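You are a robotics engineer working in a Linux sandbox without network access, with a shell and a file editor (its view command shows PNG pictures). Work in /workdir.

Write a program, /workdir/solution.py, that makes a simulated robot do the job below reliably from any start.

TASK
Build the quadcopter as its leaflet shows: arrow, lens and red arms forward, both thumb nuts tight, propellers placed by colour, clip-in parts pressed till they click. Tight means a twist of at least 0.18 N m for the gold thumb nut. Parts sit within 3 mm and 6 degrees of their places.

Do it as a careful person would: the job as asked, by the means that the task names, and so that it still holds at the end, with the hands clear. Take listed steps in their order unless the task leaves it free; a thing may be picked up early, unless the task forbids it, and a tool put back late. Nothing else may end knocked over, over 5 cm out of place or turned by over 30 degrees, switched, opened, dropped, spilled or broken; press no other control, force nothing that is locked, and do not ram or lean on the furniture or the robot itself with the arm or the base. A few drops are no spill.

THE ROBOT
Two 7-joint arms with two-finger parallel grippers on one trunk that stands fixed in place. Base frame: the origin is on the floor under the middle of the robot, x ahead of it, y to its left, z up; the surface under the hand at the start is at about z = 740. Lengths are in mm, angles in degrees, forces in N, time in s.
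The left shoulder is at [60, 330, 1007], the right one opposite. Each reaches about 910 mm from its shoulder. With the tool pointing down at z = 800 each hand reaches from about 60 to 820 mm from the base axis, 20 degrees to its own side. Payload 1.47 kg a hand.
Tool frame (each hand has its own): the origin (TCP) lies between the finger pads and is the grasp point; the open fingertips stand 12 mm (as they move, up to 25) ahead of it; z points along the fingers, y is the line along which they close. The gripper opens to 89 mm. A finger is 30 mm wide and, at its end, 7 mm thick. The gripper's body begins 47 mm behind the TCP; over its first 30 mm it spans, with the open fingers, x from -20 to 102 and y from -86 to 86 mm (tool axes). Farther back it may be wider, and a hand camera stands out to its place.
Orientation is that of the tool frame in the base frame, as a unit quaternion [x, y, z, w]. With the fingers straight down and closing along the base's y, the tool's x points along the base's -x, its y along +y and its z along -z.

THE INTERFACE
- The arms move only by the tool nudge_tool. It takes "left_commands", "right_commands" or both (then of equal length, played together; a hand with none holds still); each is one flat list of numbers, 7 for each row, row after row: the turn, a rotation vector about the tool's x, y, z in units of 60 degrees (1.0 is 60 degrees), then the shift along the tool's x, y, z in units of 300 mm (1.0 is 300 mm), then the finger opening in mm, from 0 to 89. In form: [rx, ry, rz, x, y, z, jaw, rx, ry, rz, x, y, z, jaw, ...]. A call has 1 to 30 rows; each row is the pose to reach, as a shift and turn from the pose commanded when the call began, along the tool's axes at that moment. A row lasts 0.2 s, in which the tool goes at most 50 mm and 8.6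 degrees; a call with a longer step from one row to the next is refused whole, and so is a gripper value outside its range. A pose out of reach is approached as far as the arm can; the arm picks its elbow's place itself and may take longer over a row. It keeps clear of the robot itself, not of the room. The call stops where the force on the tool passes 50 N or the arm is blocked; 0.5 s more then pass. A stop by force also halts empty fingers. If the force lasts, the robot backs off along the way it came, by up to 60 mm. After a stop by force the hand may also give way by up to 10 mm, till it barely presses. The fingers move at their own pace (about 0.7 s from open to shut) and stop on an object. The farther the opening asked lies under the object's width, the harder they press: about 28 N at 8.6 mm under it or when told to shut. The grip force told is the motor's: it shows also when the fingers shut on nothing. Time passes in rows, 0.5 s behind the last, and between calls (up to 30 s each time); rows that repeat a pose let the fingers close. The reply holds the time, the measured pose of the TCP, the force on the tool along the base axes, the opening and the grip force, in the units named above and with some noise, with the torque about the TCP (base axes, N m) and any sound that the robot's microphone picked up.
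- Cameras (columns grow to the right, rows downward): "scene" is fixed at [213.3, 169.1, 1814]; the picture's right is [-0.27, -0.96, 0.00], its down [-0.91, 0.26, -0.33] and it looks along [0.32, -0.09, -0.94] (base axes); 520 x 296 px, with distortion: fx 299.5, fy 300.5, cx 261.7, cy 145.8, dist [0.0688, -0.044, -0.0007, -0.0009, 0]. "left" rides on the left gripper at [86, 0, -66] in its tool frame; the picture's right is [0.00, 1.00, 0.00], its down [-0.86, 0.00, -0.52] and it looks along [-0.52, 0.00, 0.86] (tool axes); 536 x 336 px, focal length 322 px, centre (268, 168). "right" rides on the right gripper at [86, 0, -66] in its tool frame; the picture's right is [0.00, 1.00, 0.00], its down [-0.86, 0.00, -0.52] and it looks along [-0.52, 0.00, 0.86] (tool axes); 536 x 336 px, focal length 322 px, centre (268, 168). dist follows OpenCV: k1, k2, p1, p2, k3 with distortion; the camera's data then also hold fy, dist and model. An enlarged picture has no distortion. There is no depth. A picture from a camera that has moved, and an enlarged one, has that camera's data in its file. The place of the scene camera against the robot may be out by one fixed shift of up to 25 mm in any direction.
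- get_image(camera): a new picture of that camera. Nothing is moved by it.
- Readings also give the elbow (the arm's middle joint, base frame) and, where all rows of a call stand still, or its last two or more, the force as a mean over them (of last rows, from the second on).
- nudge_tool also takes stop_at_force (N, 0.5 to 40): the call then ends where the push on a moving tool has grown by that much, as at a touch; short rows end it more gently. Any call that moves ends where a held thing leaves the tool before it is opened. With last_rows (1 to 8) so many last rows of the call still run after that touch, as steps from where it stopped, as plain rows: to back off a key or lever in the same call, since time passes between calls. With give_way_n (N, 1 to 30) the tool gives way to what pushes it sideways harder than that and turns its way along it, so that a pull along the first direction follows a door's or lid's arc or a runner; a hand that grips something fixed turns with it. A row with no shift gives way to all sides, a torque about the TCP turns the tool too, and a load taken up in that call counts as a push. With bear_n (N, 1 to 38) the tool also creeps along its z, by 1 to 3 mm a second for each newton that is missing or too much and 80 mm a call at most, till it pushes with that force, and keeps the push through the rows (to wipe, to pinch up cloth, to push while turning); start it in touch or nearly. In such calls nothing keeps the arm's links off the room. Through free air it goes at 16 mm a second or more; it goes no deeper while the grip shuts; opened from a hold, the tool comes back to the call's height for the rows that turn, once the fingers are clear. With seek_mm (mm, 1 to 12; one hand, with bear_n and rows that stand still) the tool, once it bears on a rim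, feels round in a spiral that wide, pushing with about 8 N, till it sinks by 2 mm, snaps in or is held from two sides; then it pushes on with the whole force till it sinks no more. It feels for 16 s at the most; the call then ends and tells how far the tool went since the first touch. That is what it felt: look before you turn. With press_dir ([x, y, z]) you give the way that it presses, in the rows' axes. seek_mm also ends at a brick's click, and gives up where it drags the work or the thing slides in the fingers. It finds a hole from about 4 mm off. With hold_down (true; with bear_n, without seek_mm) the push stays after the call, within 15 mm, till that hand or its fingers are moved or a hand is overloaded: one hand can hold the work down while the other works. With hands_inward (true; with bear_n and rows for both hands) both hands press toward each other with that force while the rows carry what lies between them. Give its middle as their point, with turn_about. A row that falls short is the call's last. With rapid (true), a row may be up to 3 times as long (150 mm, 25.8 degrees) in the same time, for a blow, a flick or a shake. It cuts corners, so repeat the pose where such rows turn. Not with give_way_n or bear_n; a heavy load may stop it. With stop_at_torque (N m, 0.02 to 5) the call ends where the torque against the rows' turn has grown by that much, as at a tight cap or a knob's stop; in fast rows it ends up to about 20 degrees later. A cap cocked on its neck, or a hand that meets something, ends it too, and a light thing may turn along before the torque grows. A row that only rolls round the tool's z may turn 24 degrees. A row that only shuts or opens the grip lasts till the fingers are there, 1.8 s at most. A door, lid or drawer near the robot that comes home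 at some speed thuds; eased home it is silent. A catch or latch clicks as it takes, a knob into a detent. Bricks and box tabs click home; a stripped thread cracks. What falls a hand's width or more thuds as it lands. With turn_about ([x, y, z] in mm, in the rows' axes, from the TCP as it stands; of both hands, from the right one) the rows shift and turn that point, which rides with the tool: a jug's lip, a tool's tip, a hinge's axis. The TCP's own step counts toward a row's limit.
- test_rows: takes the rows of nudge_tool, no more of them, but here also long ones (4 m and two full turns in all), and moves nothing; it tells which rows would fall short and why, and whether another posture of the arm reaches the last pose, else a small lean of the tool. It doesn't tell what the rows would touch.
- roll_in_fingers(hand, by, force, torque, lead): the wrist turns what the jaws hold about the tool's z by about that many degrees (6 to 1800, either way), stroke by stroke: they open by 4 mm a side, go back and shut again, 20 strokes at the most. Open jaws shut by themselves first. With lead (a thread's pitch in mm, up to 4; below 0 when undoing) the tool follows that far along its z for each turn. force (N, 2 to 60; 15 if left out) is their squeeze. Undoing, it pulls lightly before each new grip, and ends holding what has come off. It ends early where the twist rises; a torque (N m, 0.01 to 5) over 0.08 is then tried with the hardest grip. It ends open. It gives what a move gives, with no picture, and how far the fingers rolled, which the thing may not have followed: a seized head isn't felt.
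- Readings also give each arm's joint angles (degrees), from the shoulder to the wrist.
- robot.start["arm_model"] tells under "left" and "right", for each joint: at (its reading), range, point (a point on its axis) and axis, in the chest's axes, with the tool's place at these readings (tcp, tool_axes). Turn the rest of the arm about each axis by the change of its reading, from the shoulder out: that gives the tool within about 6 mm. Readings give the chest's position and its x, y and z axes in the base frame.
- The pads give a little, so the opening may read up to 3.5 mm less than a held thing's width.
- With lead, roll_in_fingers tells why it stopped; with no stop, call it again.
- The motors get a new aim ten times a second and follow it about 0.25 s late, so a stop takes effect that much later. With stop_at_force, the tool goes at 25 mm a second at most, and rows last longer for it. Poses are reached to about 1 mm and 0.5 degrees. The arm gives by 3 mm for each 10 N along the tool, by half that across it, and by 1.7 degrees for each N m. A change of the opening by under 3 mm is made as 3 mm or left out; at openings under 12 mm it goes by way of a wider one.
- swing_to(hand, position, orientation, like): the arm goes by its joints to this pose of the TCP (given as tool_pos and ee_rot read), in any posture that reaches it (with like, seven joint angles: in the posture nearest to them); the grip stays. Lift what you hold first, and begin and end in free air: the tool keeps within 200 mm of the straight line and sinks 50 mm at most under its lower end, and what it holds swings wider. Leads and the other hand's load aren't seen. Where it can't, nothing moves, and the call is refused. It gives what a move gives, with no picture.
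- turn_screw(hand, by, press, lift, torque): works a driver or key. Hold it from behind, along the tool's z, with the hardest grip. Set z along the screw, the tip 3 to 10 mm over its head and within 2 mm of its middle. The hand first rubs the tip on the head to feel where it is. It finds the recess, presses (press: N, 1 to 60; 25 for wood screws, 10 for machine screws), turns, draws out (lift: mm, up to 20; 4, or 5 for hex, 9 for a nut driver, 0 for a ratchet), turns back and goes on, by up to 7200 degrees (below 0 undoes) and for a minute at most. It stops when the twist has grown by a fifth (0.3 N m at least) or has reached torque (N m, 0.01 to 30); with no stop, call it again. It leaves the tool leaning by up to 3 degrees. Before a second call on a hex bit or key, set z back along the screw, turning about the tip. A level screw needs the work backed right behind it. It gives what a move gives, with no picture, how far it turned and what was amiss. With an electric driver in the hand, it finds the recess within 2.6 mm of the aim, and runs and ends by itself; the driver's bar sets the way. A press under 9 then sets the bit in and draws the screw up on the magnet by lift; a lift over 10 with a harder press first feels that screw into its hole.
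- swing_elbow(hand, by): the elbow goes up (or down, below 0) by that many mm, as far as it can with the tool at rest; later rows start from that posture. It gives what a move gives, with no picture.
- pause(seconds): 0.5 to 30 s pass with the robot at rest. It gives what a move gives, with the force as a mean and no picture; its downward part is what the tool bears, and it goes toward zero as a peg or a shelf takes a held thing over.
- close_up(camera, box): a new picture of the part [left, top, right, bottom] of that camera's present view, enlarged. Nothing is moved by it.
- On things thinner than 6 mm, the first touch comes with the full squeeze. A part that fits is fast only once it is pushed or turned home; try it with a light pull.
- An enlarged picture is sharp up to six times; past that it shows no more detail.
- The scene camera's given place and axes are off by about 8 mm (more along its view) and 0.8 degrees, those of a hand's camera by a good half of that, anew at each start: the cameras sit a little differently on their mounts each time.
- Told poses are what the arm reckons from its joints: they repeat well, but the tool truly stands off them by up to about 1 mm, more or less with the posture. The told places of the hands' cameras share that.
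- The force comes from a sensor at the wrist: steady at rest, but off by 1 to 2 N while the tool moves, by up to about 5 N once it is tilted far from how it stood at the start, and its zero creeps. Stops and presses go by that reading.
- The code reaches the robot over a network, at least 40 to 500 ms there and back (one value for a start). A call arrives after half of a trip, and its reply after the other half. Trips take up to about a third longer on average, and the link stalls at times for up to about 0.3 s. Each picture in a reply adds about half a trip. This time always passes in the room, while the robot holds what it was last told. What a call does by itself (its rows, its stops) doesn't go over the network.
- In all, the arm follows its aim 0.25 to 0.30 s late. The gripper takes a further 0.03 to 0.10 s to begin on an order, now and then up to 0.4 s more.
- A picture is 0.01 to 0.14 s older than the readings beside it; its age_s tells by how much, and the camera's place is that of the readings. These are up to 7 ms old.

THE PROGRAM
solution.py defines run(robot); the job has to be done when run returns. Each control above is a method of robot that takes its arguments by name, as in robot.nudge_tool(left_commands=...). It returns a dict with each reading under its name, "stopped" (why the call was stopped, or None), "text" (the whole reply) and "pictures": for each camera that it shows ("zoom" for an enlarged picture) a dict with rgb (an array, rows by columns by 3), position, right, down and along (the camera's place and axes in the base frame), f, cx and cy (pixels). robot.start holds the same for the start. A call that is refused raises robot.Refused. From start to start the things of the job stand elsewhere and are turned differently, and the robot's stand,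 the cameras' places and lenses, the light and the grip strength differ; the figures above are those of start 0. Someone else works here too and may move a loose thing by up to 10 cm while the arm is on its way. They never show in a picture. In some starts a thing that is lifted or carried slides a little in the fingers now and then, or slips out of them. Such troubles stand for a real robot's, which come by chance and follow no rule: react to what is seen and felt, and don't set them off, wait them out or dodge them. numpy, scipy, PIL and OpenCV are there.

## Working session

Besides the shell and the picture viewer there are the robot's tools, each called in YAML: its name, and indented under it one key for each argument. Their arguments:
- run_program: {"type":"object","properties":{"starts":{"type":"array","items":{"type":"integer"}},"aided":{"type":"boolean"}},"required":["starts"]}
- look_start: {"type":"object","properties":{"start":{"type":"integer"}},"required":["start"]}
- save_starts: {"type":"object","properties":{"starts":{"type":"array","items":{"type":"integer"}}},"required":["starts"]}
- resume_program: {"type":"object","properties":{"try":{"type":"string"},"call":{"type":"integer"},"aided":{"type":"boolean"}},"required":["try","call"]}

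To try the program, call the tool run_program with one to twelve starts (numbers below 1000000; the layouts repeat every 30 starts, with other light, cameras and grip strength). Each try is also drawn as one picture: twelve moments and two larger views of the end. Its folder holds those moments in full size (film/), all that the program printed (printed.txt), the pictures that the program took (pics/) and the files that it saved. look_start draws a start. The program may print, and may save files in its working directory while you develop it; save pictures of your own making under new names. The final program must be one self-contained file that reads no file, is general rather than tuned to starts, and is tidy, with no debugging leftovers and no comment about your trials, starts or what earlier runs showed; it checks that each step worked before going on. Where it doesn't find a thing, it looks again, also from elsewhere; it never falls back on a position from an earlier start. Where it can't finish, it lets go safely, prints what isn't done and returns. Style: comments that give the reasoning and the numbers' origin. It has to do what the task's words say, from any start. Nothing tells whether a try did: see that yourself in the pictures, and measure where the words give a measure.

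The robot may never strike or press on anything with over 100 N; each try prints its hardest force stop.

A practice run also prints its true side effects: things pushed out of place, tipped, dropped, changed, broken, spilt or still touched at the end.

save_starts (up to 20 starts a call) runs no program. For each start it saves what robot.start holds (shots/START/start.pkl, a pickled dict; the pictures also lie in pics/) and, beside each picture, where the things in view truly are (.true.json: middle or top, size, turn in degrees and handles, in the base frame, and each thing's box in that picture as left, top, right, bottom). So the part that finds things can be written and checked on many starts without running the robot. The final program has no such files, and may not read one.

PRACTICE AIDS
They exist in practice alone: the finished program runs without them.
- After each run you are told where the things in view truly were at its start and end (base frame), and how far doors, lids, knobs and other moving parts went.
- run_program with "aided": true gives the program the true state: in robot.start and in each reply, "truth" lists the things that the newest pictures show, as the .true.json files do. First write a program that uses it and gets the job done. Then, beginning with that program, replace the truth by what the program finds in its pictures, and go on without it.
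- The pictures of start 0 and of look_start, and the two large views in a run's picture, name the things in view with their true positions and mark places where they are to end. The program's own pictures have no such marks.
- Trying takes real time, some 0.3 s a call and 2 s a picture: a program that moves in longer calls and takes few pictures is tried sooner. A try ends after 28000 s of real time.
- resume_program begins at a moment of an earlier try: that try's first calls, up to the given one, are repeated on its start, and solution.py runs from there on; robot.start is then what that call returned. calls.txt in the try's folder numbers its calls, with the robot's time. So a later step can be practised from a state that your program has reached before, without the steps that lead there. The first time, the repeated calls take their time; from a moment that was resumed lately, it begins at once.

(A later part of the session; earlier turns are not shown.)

View /workdir/view/m.png

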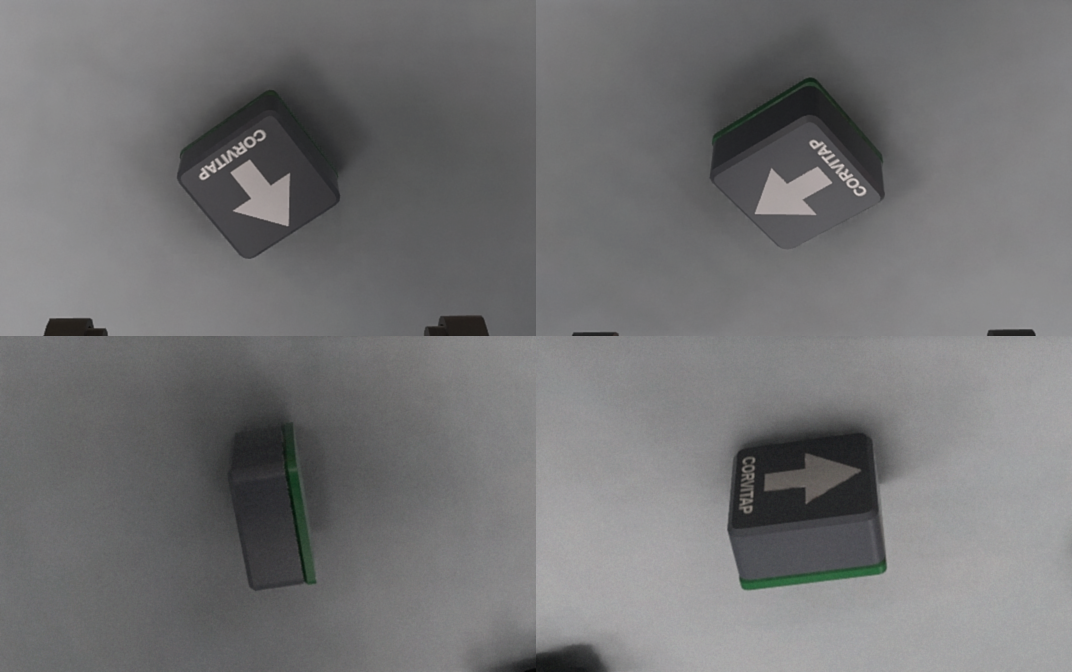

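```bash
cd /workdir; wc -l src/*.py; ls runs | tail -20; cat src/g_handling.py
```

```text
   189 src/a_geometry.py
   217 src/b_parts.py
   379 src/c_vision.py
   235 src/d_motion.py
   255 src/e_bench.py
   407 src/f_plans.py
   335 src/g_handling.py
   477 src/h_job.py
  2494 total
026_start178
026_start179
027_start9
028_start181
028_start184
028_start186
028_start188
029_start188
030_start190
030_start193
030_start195
030_start197
030_start199
030_start200
030_start201
030_start202
031_start182
031_start203
031_start206
031_start207


# ---------------------------------------------------------------------------
# Moving about, looking and handling
# ---------------------------------------------------------------------------
EMPTY = 0.7  # fingers shut on nothing read less than this; on a blade, the thinnest thing, they read 1.5


class Load:
    """A thing in the fingers: its pose in the tool frame, and the pinch by which it is held."""

    def __init__(self, thing, T, pinch, opening):
        self.thing, self.T, self.pinch, self.opening = thing, T, pinch, opening
        self.share = 0.0  # how well it fitted in the last picture
        self.astray = False  # whether it may sit quite otherwise than it is thought to


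class Worker:
    def __init__(self, robot):
        self.rig, self.bench = Rig(robot), Bench()
        self.planner = Planner(self.rig, self.bench)
        self.ready = False  # whether the cameras are calibrated and the bench is surveyed
        self.attempt = 0  # how often the present action has gone wrong

    # -- moving about --

    def carried(self, hand):
        bodies = [(whole_hand(round(max(hand.opening, hand.jaw))), np.eye(4))]
        return bodies + ([(hand.load.thing.kind.shape, hand.load.T)] if hand.load else [])

    def mind_load(self, hand):
        """Tells from the opening whether the load is still held as it was taken."""
        load = hand.load
        if load and hand.opening < EMPTY:
            hand.load = None
            raise Trouble(f"the {load.thing.kind.name} slipped out of the fingers")
        if load and not load.astray and abs(hand.opening - load.opening) > 3.5:
            load.astray = True
            raise Trouble(f"the {load.thing.kind.name} has turned over between the fingers")

    def height(self, hand, T):
        return min(lowest(shape, T @ local) for shape, local in self.carried(hand)) - self.bench.level

    def slide(self, hand, T, slow=False):
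        """A straight move that has to arrive; slow ones end at a touch."""
        for _ in range(2):
            reply = hand.follow([T], mm=12, stop_at_force=6) if slow else hand.follow([T], mm=30)
            self.mind_load(hand)
            if reply["stopped"]:
                break
            if gap(hand.tool, T)[0] < 3:
                return
        raise Trouble(f"the {hand.name} hand didn't get where it was sent")

    def rise(self, hand):
        if self.height(hand, hand.tool) < CLEAR - 15:
            high = self.planner.above(hand, hand.tool, self.carried(hand))
            inward = unit((hand.shoulder - hand.tool[:3, 3]) * (1, 1, 0))
            hand.follow([high[0] if high else pose(CLEAR * (Z + 0.3 * inward)) @ hand.tool], mm=35)
            self.mind_load(hand)

    def swings_clear(self, hand, start, end):
        bodies = self.carried(hand)
        low = min(CLEAR - 20, self.height(hand, hand.arm.forward(start)[0]) - 5)
        for share in np.linspace(0, 1, 13)[1:-1]:
            T = hand.arm.forward(start + (end - start) * share)[0]
            if self.height(hand, T) < low or any(self.bench.behind(shape, T @ local) < 5 for shape, local in bodies):
                return False
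        return True

    def swing(self, hand, T, joints):
        """By the joints to a pose in free air: at once, or else by way of a high pose near the robot."""
        between = []
        for share in (0.5, 0, 1):
            bearing = hand.arm.bearing(hand.tool) * (1 - share) + hand.arm.bearing(T) * share
            roll = np.clip(hand.roll(hand.tool) * (1 - share) + hand.roll(T) * share, -150, 150)
            between.append(tool_at(hand.shoulder + carry(turn(Z, bearing), (460, 0, 10)), bearing + roll))
        for route in ([], between[:1], between[1:]):
            stops = [(P, hand.arm.posture(P)) for P in route] + [(T, joints)]
            postures = [hand.joints] + [posture for _, posture in stops]
            if all(self.swings_clear(hand, a, b) for a, b in zip(postures, postures[1:])):
                try:
                    for P, posture in stops:
                        if hand.swing_to(P, posture)["stopped"]:
                            self.mind_load(hand)
                            raise Trouble(f"the {hand.name} arm was stopped on its way")
                    return
                except self.rig.robot.Refused:
                    continue
        raise Trouble(f"the {hand.name} arm found no way")

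    def travel(self, hand, T, alone=True):
        """Brings the tool to T through free air, having sent the other hand aside."""
        if alone:
            self.park(self.rig.other(hand))
        hand.parked = False
        high = self.planner.above(hand, T, self.carried(hand))
        if high is None:
            raise Trouble(f"a pose is out of the {hand.name} hand's reach")
        self.rise(hand)
        self.swing(hand, *high)
        self.mind_load(hand)
        if self.height(hand, T) < CLEAR - 1 or hand.jaw and abs(hand.opening - hand.jaw) > 3:
            self.slide(hand, T)

    def park(self, hand):
        if not hand.parked:
            self.travel(hand, tool_at((330, hand.side * 590, 1000), hand.side * 45), alone=False)
            hand.parked = True

    # -- looking --

    def viewpoints(self, hand, target, wishes):
        """For each wished (distance, roll, pitch) of the camera, the nearest pose that the hand can take."""
        # Each new attempt looks from other sides, in case glare or a shadow was to blame.
        bodies, poses, aside = self.carried(hand), [], (0, 25, -25)[self.attempt % 3]
        changes = sorted(((d, r, p) for d in (0, 50, 110) for r in range(-180, 180, 30) for p in (0, -12, 12, 25)),
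                         key=lambda c: c[0] / 2 + abs(c[1]) / 2 + abs(c[2]))
        for distance, roll, pitch in wishes:
            for d, r, p in changes:
                T = viewpoint(target, distance + d, heading(target - hand.shoulder) + roll + aside + r, pitch + p)
                if (self.height(hand, T) > CLEAR - 1 and all(gap(T, other)[1] > 20 for other in poses)
                        and self.planner.above(hand, T, bodies)):
                    poses.append(T)
                    break
        return poses

    def picture_of(self, hand, points, *subjects):
        picture = hand.picture(points)
        picture.blockers = self.bench.hiders(*subjects)
        if hand.load and hand.load.thing not in subjects:
            picture.hands.append((hand.load.thing.kind.shape, picture.tool @ hand.load.T))
        return picture

    def views(self, hand, thing, wishes, margin=12):
        points = np.vstack([carry(thing.T, thing.kind.shape.points) + margin * v for v in (X, -X, Y, -Y)])
        pictures = []
        for T in self.viewpoints(hand, thing.middle, wishes):
            self.travel(hand, T)
            pictures.append(self.picture_of(hand, points, thing))
        if not pictures:
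            raise Trouble(f"the {hand.name} camera can't get near the {thing.kind.name}")
        return pictures

    def nearest_hand(self, point):
        return min(self.rig.hands, key=lambda hand: norm(point - hand.shoulder) - 120 * (not hand.parked))

    def overview(self, spots, distance=430):
        """Pictures from straight above these spots."""
        pictures = {hand: [] for hand in self.rig.hands}
        for x, y in spots:
            target = np.array([x, y, self.bench.level])
            hand = self.rig.left if y > 0 else self.rig.right
            for T in self.viewpoints(hand, target, [(distance, -heading(target - hand.shoulder), 0)]):
                self.travel(hand, T)
                pictures[hand].append(hand.picture())
        return pictures

    def locate(self, thing, hand):
        """A close look at a loose thing from two sides. Forgets it where it isn't there."""
        kind, bench = thing.kind, self.bench
        distance = 175 + 0.5 * kind.shape.radius
        pictures = self.views(hand, thing, [(distance, -45, 22), (distance, 45, 38)])
        fit = fit_pose(kind.shape, thing.T, pictures, stiffness(6, 5), (5, 3, 1.5, 1))
        if fit.share < 0.65 or len(kind.rests) > 1 and kind not in ARMS:
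            floor, perched = max(bench.floor(thing.middle), lowest(kind.shape, thing.T) - 3), bench.perched(thing)
            other = bench.seek(kind, pictures, thing.middle, 25, floor, bench.masked(pictures[0], kind, perched, thing), perched)
            fit = other if other and other.merit > fit.merit else fit
        if kind in PROPELLERS:
            over = turned_about(np.eye(4), Z * BLADE_LEVEL, turn(X, 180))
            twins = [fit_pose(kind.shape, T, pictures, stiffness(6, 5), (2, 1.5, 1)) for T in (fit.T, fit.T @ over)]
            fit = max(twins, key=lambda twin: twin.merit)
        if kind is BATTERY and abs(fit.T[2, 2]) > 0.7:
            # Only its label tells its top from its underside.
            over = turned_about(np.eye(4), kind.shape.middle, turn(Y, 180))
            upright = fit.T if fit.T[2, 2] > 0 else fit.T @ over
            fit.T = upright if printed(upright @ shift(z=kind.shape.high[2]), pictures) else upright @ over
        if fit.share < 0.42 or fit.matched < 3 * kind.shape.radius:
            if not thing.seen:
                bench.duds.append((kind, thing.middle))
            bench.things.remove(thing)
            raise Trouble(f"the {kind.name} isn't where it was seen")
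        thing.T, thing.seen = fit.T, True
        return pictures

    # -- handling --

    def close_on(self, hand, thing, grasp):
        """Shuts the fingers, which draws the part to their middle."""
        pinch = grasp.pinch
        hand.set_jaw(0)
        if not pinch.width - 4.5 < hand.opening < pinch.width + 4.5 or hand.opening < EMPTY:
            return False
        T = inv(hand.tool) @ thing.T
        middle, across = carry(T, pinch.middle), T[:3, :3] @ pinch.across
        T = shift(y=-middle[1]) @ turned_about(T, middle, swing(across, Y * np.sign(across[1])))
        hand.load = Load(thing, T, pinch, hand.opening)
        return True

    def check_load(self, hand, picture=None):
        """Measures how the held part sits in the fingers; it may have slid or turned between the pads."""
        load, shape = hand.load, hand.load.thing.kind.shape
        self.mind_load(hand)
        picture = picture or hand.picture(carry(hand.tool @ load.T, shape.points))
        picture.blockers = self.bench.hiders(load.thing)
        # The pads leave a part free along x and z and about y, and hold it in the other ways.
        prior = stiffness((1.2, 2.5, 1.2), (1.2, 0.5, 1.2), load.pinch.middle, load.T[:3, :3]) / (1 if load.pinch.firm else 9)
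        fit = near = fit_pose(shape, picture.tool @ load.T, [picture], prior, (2.5, 1.5, 1, 0.7))
        # One picture tells depth poorly, so a part is taken to have slid far only where that fits much better.
        if fit.share < max(0.5, 0.7 * load.share):
            middle = carry(load.T, load.pinch.middle)
            for x, z, angle in itertools.product((0, -5, 5), (0, -4, 4), (0, -14, 14)):
                T = picture.tool @ shift(x, 0, z) @ turned_about(load.T, middle, turn(Y, angle))
                other = fit_pose(shape, T, [picture], prior / 4, (4, 2.5, 1.5, 0.7))
                fit = other if other.merit > max(fit.merit, 1.5 * near.merit) else fit
        if fit.share > 0.35:
            load.T, load.share = inv(picture.tool) @ fit.T, fit.share
        return fit.share > 0.35

    def grip(self, pick, pictures, alone=True):
        """Makes a planned grasp, after a last look from just before it."""
        hand, thing, grasp, shape = pick.hand, pick.thing, pick.grasp, pick.thing.kind.shape
        hand.jaw = grasp.opening(pick.spare)
        try:
            self.travel(hand, thing.T @ pick.T @ shift(z=-APPROACH), alone)
        except Trouble:
            self.planner.failed.append((hand, thing.T @ pick.T))
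            raise
        picture = self.picture_of(hand, carry(thing.T, shape.points), thing)
        fit = fit_pose(shape, thing.T, [picture], stiffness(2, 1.5) if pictures else stiffness(0.5, 1), (3, 2, 1, 0.7))
        if fit.share > 0.33 and pictures:
            fit = fit_pose(shape, fit.T, pictures + [picture], stiffness(3, 3), (4, 2, 1, 0.7))
        if fit.share < 0.33:
            raise Trouble(f"the {thing.kind.name} no longer lies as it did")
        thing.T = fit.T
        if thing.kind is HUB:
            self.bench.move_hub(fit.T)
        goal = thing.T @ pick.T
        hand.follow([goal @ shift(z=-APPROACH + 8), goal], mm=10, stop_at_force=5)
        if gap(hand.tool, goal)[0] > 2.5 or not self.close_on(hand, thing, grasp):
            self.planner.failed.append((hand, goal))
            self.let_go(hand, hand.opening if hand.jaw == 0 else grasp.pinch.width)
            raise Trouble(f"the fingers didn't close on the {thing.kind.name} as they should")

    def take(self, pick, pictures):
        hand, thing = pick.hand, pick.thing
        self.grip(pick, pictures)
        perched, down = self.bench.perched(thing), hand.tool
        self.bench.things.remove(thing)
        # Straight up at first, off any peg.
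        lifted = shift(z=22) @ down
        if hand.arm.posture(lifted) is not None:
            hand.follow([lifted], mm=8, stop_at_force=30)
            self.mind_load(hand)
        if perched and self.bench.fit_core([self.picture_of(hand, None)], 3) is False:
            hand.follow([down], mm=8, stop_at_force=5)
            self.bench.things.append(thing)
            self.let_go(hand, hand.opening)
            raise Trouble(f"the quadcopter comes up with the {thing.kind.name}")
        self.rise(hand)
        if not self.check_load(hand):
            raise Trouble(f"the {thing.kind.name} doesn't sit in the fingers as it should")

    def shove(self, thing):
        """Pushes a part along the bench with shut fingers; tells whether there was a way to."""
        plan = self.planner.shove(thing)
        if plan:
            hand, T, way = plan
            hand.jaw = 0.0
            self.travel(hand, shift(z=APPROACH) @ T)
            self.slide(hand, T, slow=True)
            hand.follow([pose(way) @ T], mm=5, stop_at_force=5)
            thing.T = pose(hand.tool[:3, 3] - T[:3, 3]) @ thing.T
            hand.follow([pose(-0.1 * way) @ hand.tool, pose(APPROACH * Z - 0.1 * way) @ hand.tool], mm=15)
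        return bool(plan)

    def let_go(self, hand, width):
        """Opens a little, then draws back along the fingers."""
        hand.set_jaw(width + 9)
        hand.load = None
        hand.follow([hand.tool @ shift(z=-30), hand.tool @ shift(z=-APPROACH)], mm=15)

    def put_down(self, hand, T):
        """Lowers the held thing until it touches down at T, and leaves it there."""
        load = hand.load
        goal = T @ inv(load.T)
        self.travel(hand, shift(z=60) @ goal)
        hand.follow([shift(z=-6) @ goal], mm=8, stop_at_force=3.5)
        load.thing.T = hand.tool @ load.T
        self.mind_load(hand)
        if hand.tool[2, 3] - goal[2, 3] > 12 and not load.astray:
            load.astray = True
            self.bench.kept_free.append(load.thing.body)
            raise Trouble(f"something lies where the {load.thing.kind.name} was to be put down")
        self.bench.things.append(load.thing)
        self.let_go(hand, hand.opening)

    def lay_aside(self, hand, step=None):
        load, tool = hand.load, inv(hand.load.T)
        # If the part can't be laid in any of its rests, it is set down as it hangs from the fingers.
        for rests, fall in ((load.thing.kind.rests, 0.4), (load.thing.kind.rests, 6), ([-tool[:3, 2]], 20)):
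            T = self.planner.rest_for(hand, load.thing, tool, load.pinch.width, rests, step, fall)
            if T is not None:
                return self.put_down(hand, T)
        raise Trouble(f"there is no place to put the {load.thing.kind.name} down")

    def hand_over(self, giver, step):
        """The other hand takes the part from another side; returns that hand."""
        load, taker = giver.load, self.rig.other(giver)
        thing, shape = load.thing, load.thing.kind.shape
        # The part never sits just as planned; if need be, less room between the hands will do.
        situation = giver, thing, inv(load.T), load.pinch.width, step
        meeting = self.planner.meeting(*situation) or self.planner.meeting(*situation, gap=0.5)
        if meeting is None:
            raise Trouble(f"the {thing.kind.name} can't be handed over")
        _, grasp, T = meeting
        self.travel(giver, T @ inv(load.T))
        self.check_load(giver)
        thing.T = giver.tool @ load.T
        taker.jaw = grasp.opening(6)
        self.travel(taker, thing.T @ grasp.T @ shift(z=-APPROACH - 60), alone=False)
        self.slide(taker, thing.T @ grasp.T @ shift(z=-30))
        picture = taker.picture(carry(thing.T, shape.points))
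        picture.hands.append((fingers(round(giver.opening)), giver.tool))
        fit = fit_pose(shape, thing.T, [picture], stiffness(2, 1.2), (3, 2, 1, 0.7))
        thing.T = fit.T if fit.share > 0.35 else thing.T
        taker.follow([thing.T @ grasp.T @ shift(z=-18), thing.T @ grasp.T], mm=6, stop_at_force=3)
        taken = gap(taker.tool, thing.T @ grasp.T)[0] < 3 and self.close_on(taker, thing, grasp)
        leaver = giver if taken else taker
        self.let_go(leaver, load.pinch.width if taken else grasp.pinch.width)
        leaver.follow([leaver.tool @ shift(z=-60)])
        self.park(leaver)
        if not taken or not self.check_load(taker):
            raise Trouble(f"handing the {thing.kind.name} over went wrong")
        return taker
```

```bash
cd /workdir; cat src/e_bench.py
```

```text
# ---------------------------------------------------------------------------
# What is known about the bench
# ---------------------------------------------------------------------------
ROOT, MOTOR = (-52, 0, 0), (50, 0, 0)  # on an arm: the middle between its two holes, and its motor's axis
PERCHES = (14, 26, 38, 50)  # heights at which a part may lie on others, to within a fit's reach


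class Thing:
    def __init__(self, kind, T):
        self.kind, self.T = kind, T
        self.step = None  # by which it was mounted
        # Its pose in the hub's frame once it is mounted: as the leaflet has it, and as last measured.
        self.home = self.seat = np.eye(4) if kind is HUB else None
        self.fast = False  # whether it is known to be home: clicked, tight, or down on its seat
        self.rolled = 0.0  # degrees by which a nut has been turned
        self.seen = self.laid = False  # whether it has been seen from near, and laid down by a hand

    @property
    def middle(self):
        return carry(self.T, self.kind.shape.middle)

    @property
    def body(self):
        return self.kind.shape, self.T

    @property
    def anchor(self):
        """The point by which it is held on its seat."""
        return np.array(ROOT if self.kind in ARMS else (0, 0, 0), float)


class Bench:
    def __init__(self):
        self.level, self.edge = TABLE, BENCH_EDGE
        self.things, self.leaflets = [], []
        self.kept_free = []  # (shape, pose) of places where nothing is to be put down
        self.foreign = np.zeros((1, 2))  # places that are neither bare bench nor part of this kit
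        self.assembled = None, []
        self.duds = []  # (kind, place) of what looked like a part from afar but not from near

    def all_of(self, kind):
        return [thing for thing in self.things if thing.kind is kind]

    def loose(self, kind):
        return [thing for thing in self.all_of(kind) if thing.seat is None]

    @property
    def hub(self):
        return self.all_of(HUB)[0]

    def built(self):
        return [thing for thing in self.things if thing.seat is not None]

    def mounted(self, step):
        return next((thing for thing in self.things if thing.step is step), None)

    def core(self):
        """The hub and what can't turn on it, as one kind, and the things that it is made of."""
        things = [thing for thing in self.built() if thing.kind not in ARMS + PROPELLERS + [NUT]]
        if things != self.assembled[1]:
            solids = [(colour, carry(thing.seat, points)) for thing in things for colour, points in thing.kind.shape.solids]
            self.assembled = Kind("quadcopter", solids, "teal", 1, [Z], 1), things
        return self.assembled

    def move_hub(self, T):
        for thing in self.built():
            thing.T = T @ thing.seat

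    def perched(self, thing):
        """Whether a loose part lies on the quadcopter or against it."""
        return thing.seat is None and room(*thing.body, [other.body for other in self.built()]) < 3

    def neighbours(self, thing):
        """The loose parts within a hand's width of this one, nearest first."""
        gaps = {other: room(*thing.body, [other.body], 70) for kind in PARTS for other in self.loose(kind) if other is not thing}
        return sorted((other for other in gaps if gaps[other] < 70), key=gaps.get)

    def bodies(self, *but):
        return [thing.body for thing in self.things if thing not in but] + self.leaflets

    def hiders(self, *but):
        """What may hide a part. Boards lie under the parts, and leaflets behind them."""
        return [thing.body for thing in self.things if thing not in but and thing.kind not in BOARDS]

    def behind(self, shape, T):
        """The room left between a shape and the leaflets or the wall, which are too high to pass over."""
        return room(shape, T, self.leaflets, min(8.0, WALL - carry(T, shape.points)[:, 0].max()))

    def room(self, shape, T, *but, enough=8.0):
        return room(shape, T, self.bodies(*but), min(enough, lowest(shape, T) - self.level))

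    def holds(self, point):
        return self.edge < point[0] < WALL and abs(point[1]) < 680

    def floor(self, spot):
        """The height of the bench or board at that spot."""
        under = [thing.kind.shape.clearance(carry(inv(thing.T), [(spot[0], spot[1], self.level + 4)]))[0]
                 for thing in self.things if thing.kind in BOARDS]
        return self.level + (8 if min(under, default=1) < 0 else 0)

    def find_leaflets(self, pictures):
        """A leaflet stands on its front edge and leans back by a third of its height."""
        self.leaflets = []
        for picture in pictures:
            pixels = np.dstack(np.meshgrid(*map(np.arange, picture.size)))
            places = picture.on_level(pixels, self.level)
            # They stand behind the work, farther off than the middle of any board.
            mask = ((picture.likeness("paper") > 0.5) & (places[..., 0] > 760)).astype(np.uint8)
            mask = cv2.morphologyEx(mask, cv2.MORPH_CLOSE, np.ones((5, 5), np.uint8))
            for patch in patches(cv2.morphologyEx(mask, cv2.MORPH_OPEN, np.ones((5, 5), np.uint8))):
                x, y, _ = places[patch[:, 1], patch[:, 0]].T
                if len(patch) > 4000 and np.ptp(x) > 100:
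                    front = np.percentile(x, 0.5)
                    # Its foot is made up of the leaning face and, seen from aside, the lower edge of
                    # a side wall. Taking either for the other makes the leaflet too wide.
                    eye, foot = picture.camera[:3, 3], x < front + 30
                    share = (front + (eye[2] - self.level) / 3.3 - eye[0]) / (x + (eye[2] - self.level) / 3.3 - eye[0])
                    spans = y[foot], (eye[1] + (y - eye[1]) * share)[foot]
                    sides = max(span.min() for span in spans), min(span.max() for span in spans)
                    wedge = [(front + back, side, self.level + up) for side in sides
                             for back, up in ((0, 0), (85, 280), (250, 0), (250, 280))]
                    self.leaflets.append((Shape([("paper", wedge)]), np.eye(4)))

    def find_foreign(self, pictures):
        """Notes where the bench ends or other people's things stand."""
        for picture in pictures:
            odd = (picture.likeness("bench") < 0.5) & (cover(picture, picture.hands + self.bodies(), 14) == 0)
            odd = cv2.morphologyEx(odd.astype(np.uint8), cv2.MORPH_OPEN, np.ones((3, 3), np.uint8))
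            self.foreign = np.vstack([self.foreign, picture.on_level(4 * np.argwhere(odd[::4, ::4])[:, ::-1], self.level)[:, :2]])
        x, y = self.foreign.T
        self.edge = max(BENCH_EDGE, np.percentile(x[(x < 280) & (np.abs(y) < 420)], 97))

    def masked(self, picture, kind, perched, *but):
        """For each colour of a kind, the pixels that known things account for.

        A part that is perched on them shows wherever its colour isn't theirs.
        """
        known = self.bodies() if kind in BOARDS else self.leaflets + ([] if perched else self.hiders(*but))
        mask, under = cover(picture, picture.hands, 10) | cover(picture, known, 2), self.hiders(*but) if perched else []
        return {colour: mask | cover(picture, under, 2, [colour]) for colour in {*kind.keys, *kind.shape.colours}}

    def seek(self, kind, pictures, spot, radius, floor, hidden, perched):
        """The best fit of a kind round a spot, lying on that floor or perched on other things; or None."""
        pixel = pictures[0].project(spot)[0]
        top = max([0] + [carry(T, shape.points)[:, 2].max() for shape, T in self.hiders()
                         if perched and shape.clearance(carry(inv(T), [spot]))[0] < kind.shape.radius])
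        places = [(spot, floor)] + [(pictures[0].on_level(pixel, self.level + up + 15), self.level + up)
                                    for up in PERCHES if self.level + up < top + 6]
        fits = [recognise(kind, pictures, place, radius, height, kind.tumbles if perched else kind.rests, hidden)
                for place, height in places]
        return max(filter(None, fits), key=lambda fit: fit.merit, default=None)

    def take_stock(self, pictures, kinds, least=0.4, together=True, perched=False):
        """Seeks all that is missing of these kinds, and takes fits in which at least that share of the outline shows.

        Pictures agree, and are used together, only once the cameras are calibrated.
        """
        for kind in kinds:
            tried, fits = [], []
            while len(self.all_of(kind)) < kind.count:
                for picture in pictures:
                    picture.blockers = self.hiders()
                for picture in pictures:
                    hidden = self.masked(picture, kind, perched)
                    for spot in spots_of(kind, picture, hidden, self.level + 4):
                        done = any(norm(spot - old) < (3 if seen is picture else 12 * good) for old, seen, good in tried)
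                        if done or not self.holds(spot):
                            continue
                        views = [picture] + [other for other in pictures
                                             if together and other is not picture and other.shows(other.project(spot)[0], 5)]
                        fit = self.seek(kind, views, spot, max(20, 0.8 * kind.shape.radius), self.floor(spot), hidden, perched)
                        tried.append((spot, picture, bool(fit and fit.share > 0.7)))
                        # The two boards differ by no more than 10 mm in width.
                        if fit and kind in BOARDS and any(fit_pose(other.shape, fit.T, views, stiffness(1, 5), (7, 4, 2, 1)).merit
                                                          > fit.merit for other in BOARDS if other is not kind):
                            continue
                        fits.append(fit)
                fits = [fit for fit in fits if fit and self.believable(kind, fit, least)]
                if not fits:
                    break
                self.add(kind, max(fits, key=lambda fit: fit.merit))

    def missing(self):
        return [kind for kind in PARTS if len(self.all_of(kind)) < kind.count]

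    def fit_core(self, pictures, mm, least=100):
        """Finds the hub by all that is fixed on it. It stands flat on the bench: only its place and heading are open.

        Tells whether least mm of its outline were found; None if too little of it is in view to say.
        """
        kind, things = self.core()
        for picture in pictures:
            picture.blockers = self.hiders(*things)
        T = pose((*self.hub.T[:2, 3], self.level)) @ turn(Z, heading(self.hub.T[:3, 0]))
        fit = fit_pose(kind.shape, T, pictures, stiffness((0.25, 0.25, mm), (mm, mm, 0.8)), (2 * mm, mm, 1, 0.7))
        if fit.share > 0.35 and fit.matched > least:
            self.move_hub(fit.T)
            return True
        return False if fit.expected > least / 0.35 else None

    def fit_mounted(self, thing, pictures):
        """Measures one built part by itself: the top plate has 0.5 mm of play, and an arm 3 degrees."""
        for picture in pictures:
            picture.blockers = self.hiders(thing)
        turns, mm = (2, 1.5) if thing.kind in ARMS else (0.6, 0.7)
        prior = stiffness((0.3, 0.3, turns), (mm, mm, 0.3), thing.anchor)
        fit = fit_pose(thing.kind.shape, thing.T, pictures, prior, (4 * mm, 2 * mm, 1, 0.7))
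        if fit.share > 0.35 and thing.kind is HUB:
            self.move_hub(fit.T)
        elif fit.share > 0.35:
            thing.T, thing.seat = fit.T, inv(self.hub.T) @ fit.T
        return fit.share > 0.35

    def refresh(self, pictures):
        """Forgets the loose things that no longer lie as they did, and finds the hub if that has moved."""
        def showing(thing):
            near = sorted(pictures, key=lambda picture: norm(picture.project(thing.middle)[0] - picture.centre))
            return [picture for picture in near[:3] if picture.shows(picture.project(thing.middle)[0], 5)]

        views = self.all_of(HUB) and showing(self.hub)
        if views and not self.fit_core(views, 3):
            views[0].blockers, kind = [], self.core()[0]
            fit = recognise(kind, views[:1], self.hub.middle, 130, self.level, [Z])
            if fit and fit.share > 0.35:
                self.move_hub(fit.T)
                self.fit_core(showing(self.hub), 3)
        for thing in [thing for kind in PARTS for thing in self.loose(kind) if not self.perched(thing)]:
            views = showing(thing)
            for picture in views:
                picture.blockers = self.hiders(thing)
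            if views and fit_pose(thing.kind.shape, thing.T, views, stiffness(3, 2), (3, 2, 1)).share < 0.45:
                self.things.remove(thing)

    def believable(self, kind, fit, least):
        middle = carry(fit.T, kind.shape.middle)
        rivals = [thing for thing in self.things if (thing.kind in BOARDS) == (kind in BOARDS)]
        # Where something strange has stood from the start, a chance likeness is more likely.
        least += 0.15 * ((norm(self.foreign - middle[:2]) < 12).sum() > 3)
        # The models have no holes, so a part that hangs on a pin seems to be run through by it.
        return (fit.share > least and fit.matched > 2.5 * kind.shape.radius
                and self.holds(middle) and -20 < lowest(kind.shape, fit.T) - self.level < 70
                and all(norm(middle - thing.middle) > 12 for thing in rivals if thing.kind is not HUB)
                and all(other is not kind or norm(middle - place) > 15 for other, place in self.duds)
                and (fit.share > 0.78 or room(kind.shape, fit.T, [thing.body for thing in rivals]) > -3.5))

    def add(self, kind, fit):
        T = fit.T
        if kind in BOARDS:
            # A board lies flat, and its outline alone doesn't tell its ends apart: the rails and
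            # the mast's holder are at the end away from the robot.
            T = pose((*T[:2, 3], self.level)) @ turn(Z, (heading(T[:3, 0]) + 90) % 180 - 90)
        self.things.append(Thing(kind, T))
        self.things[-1].fit = fit
```

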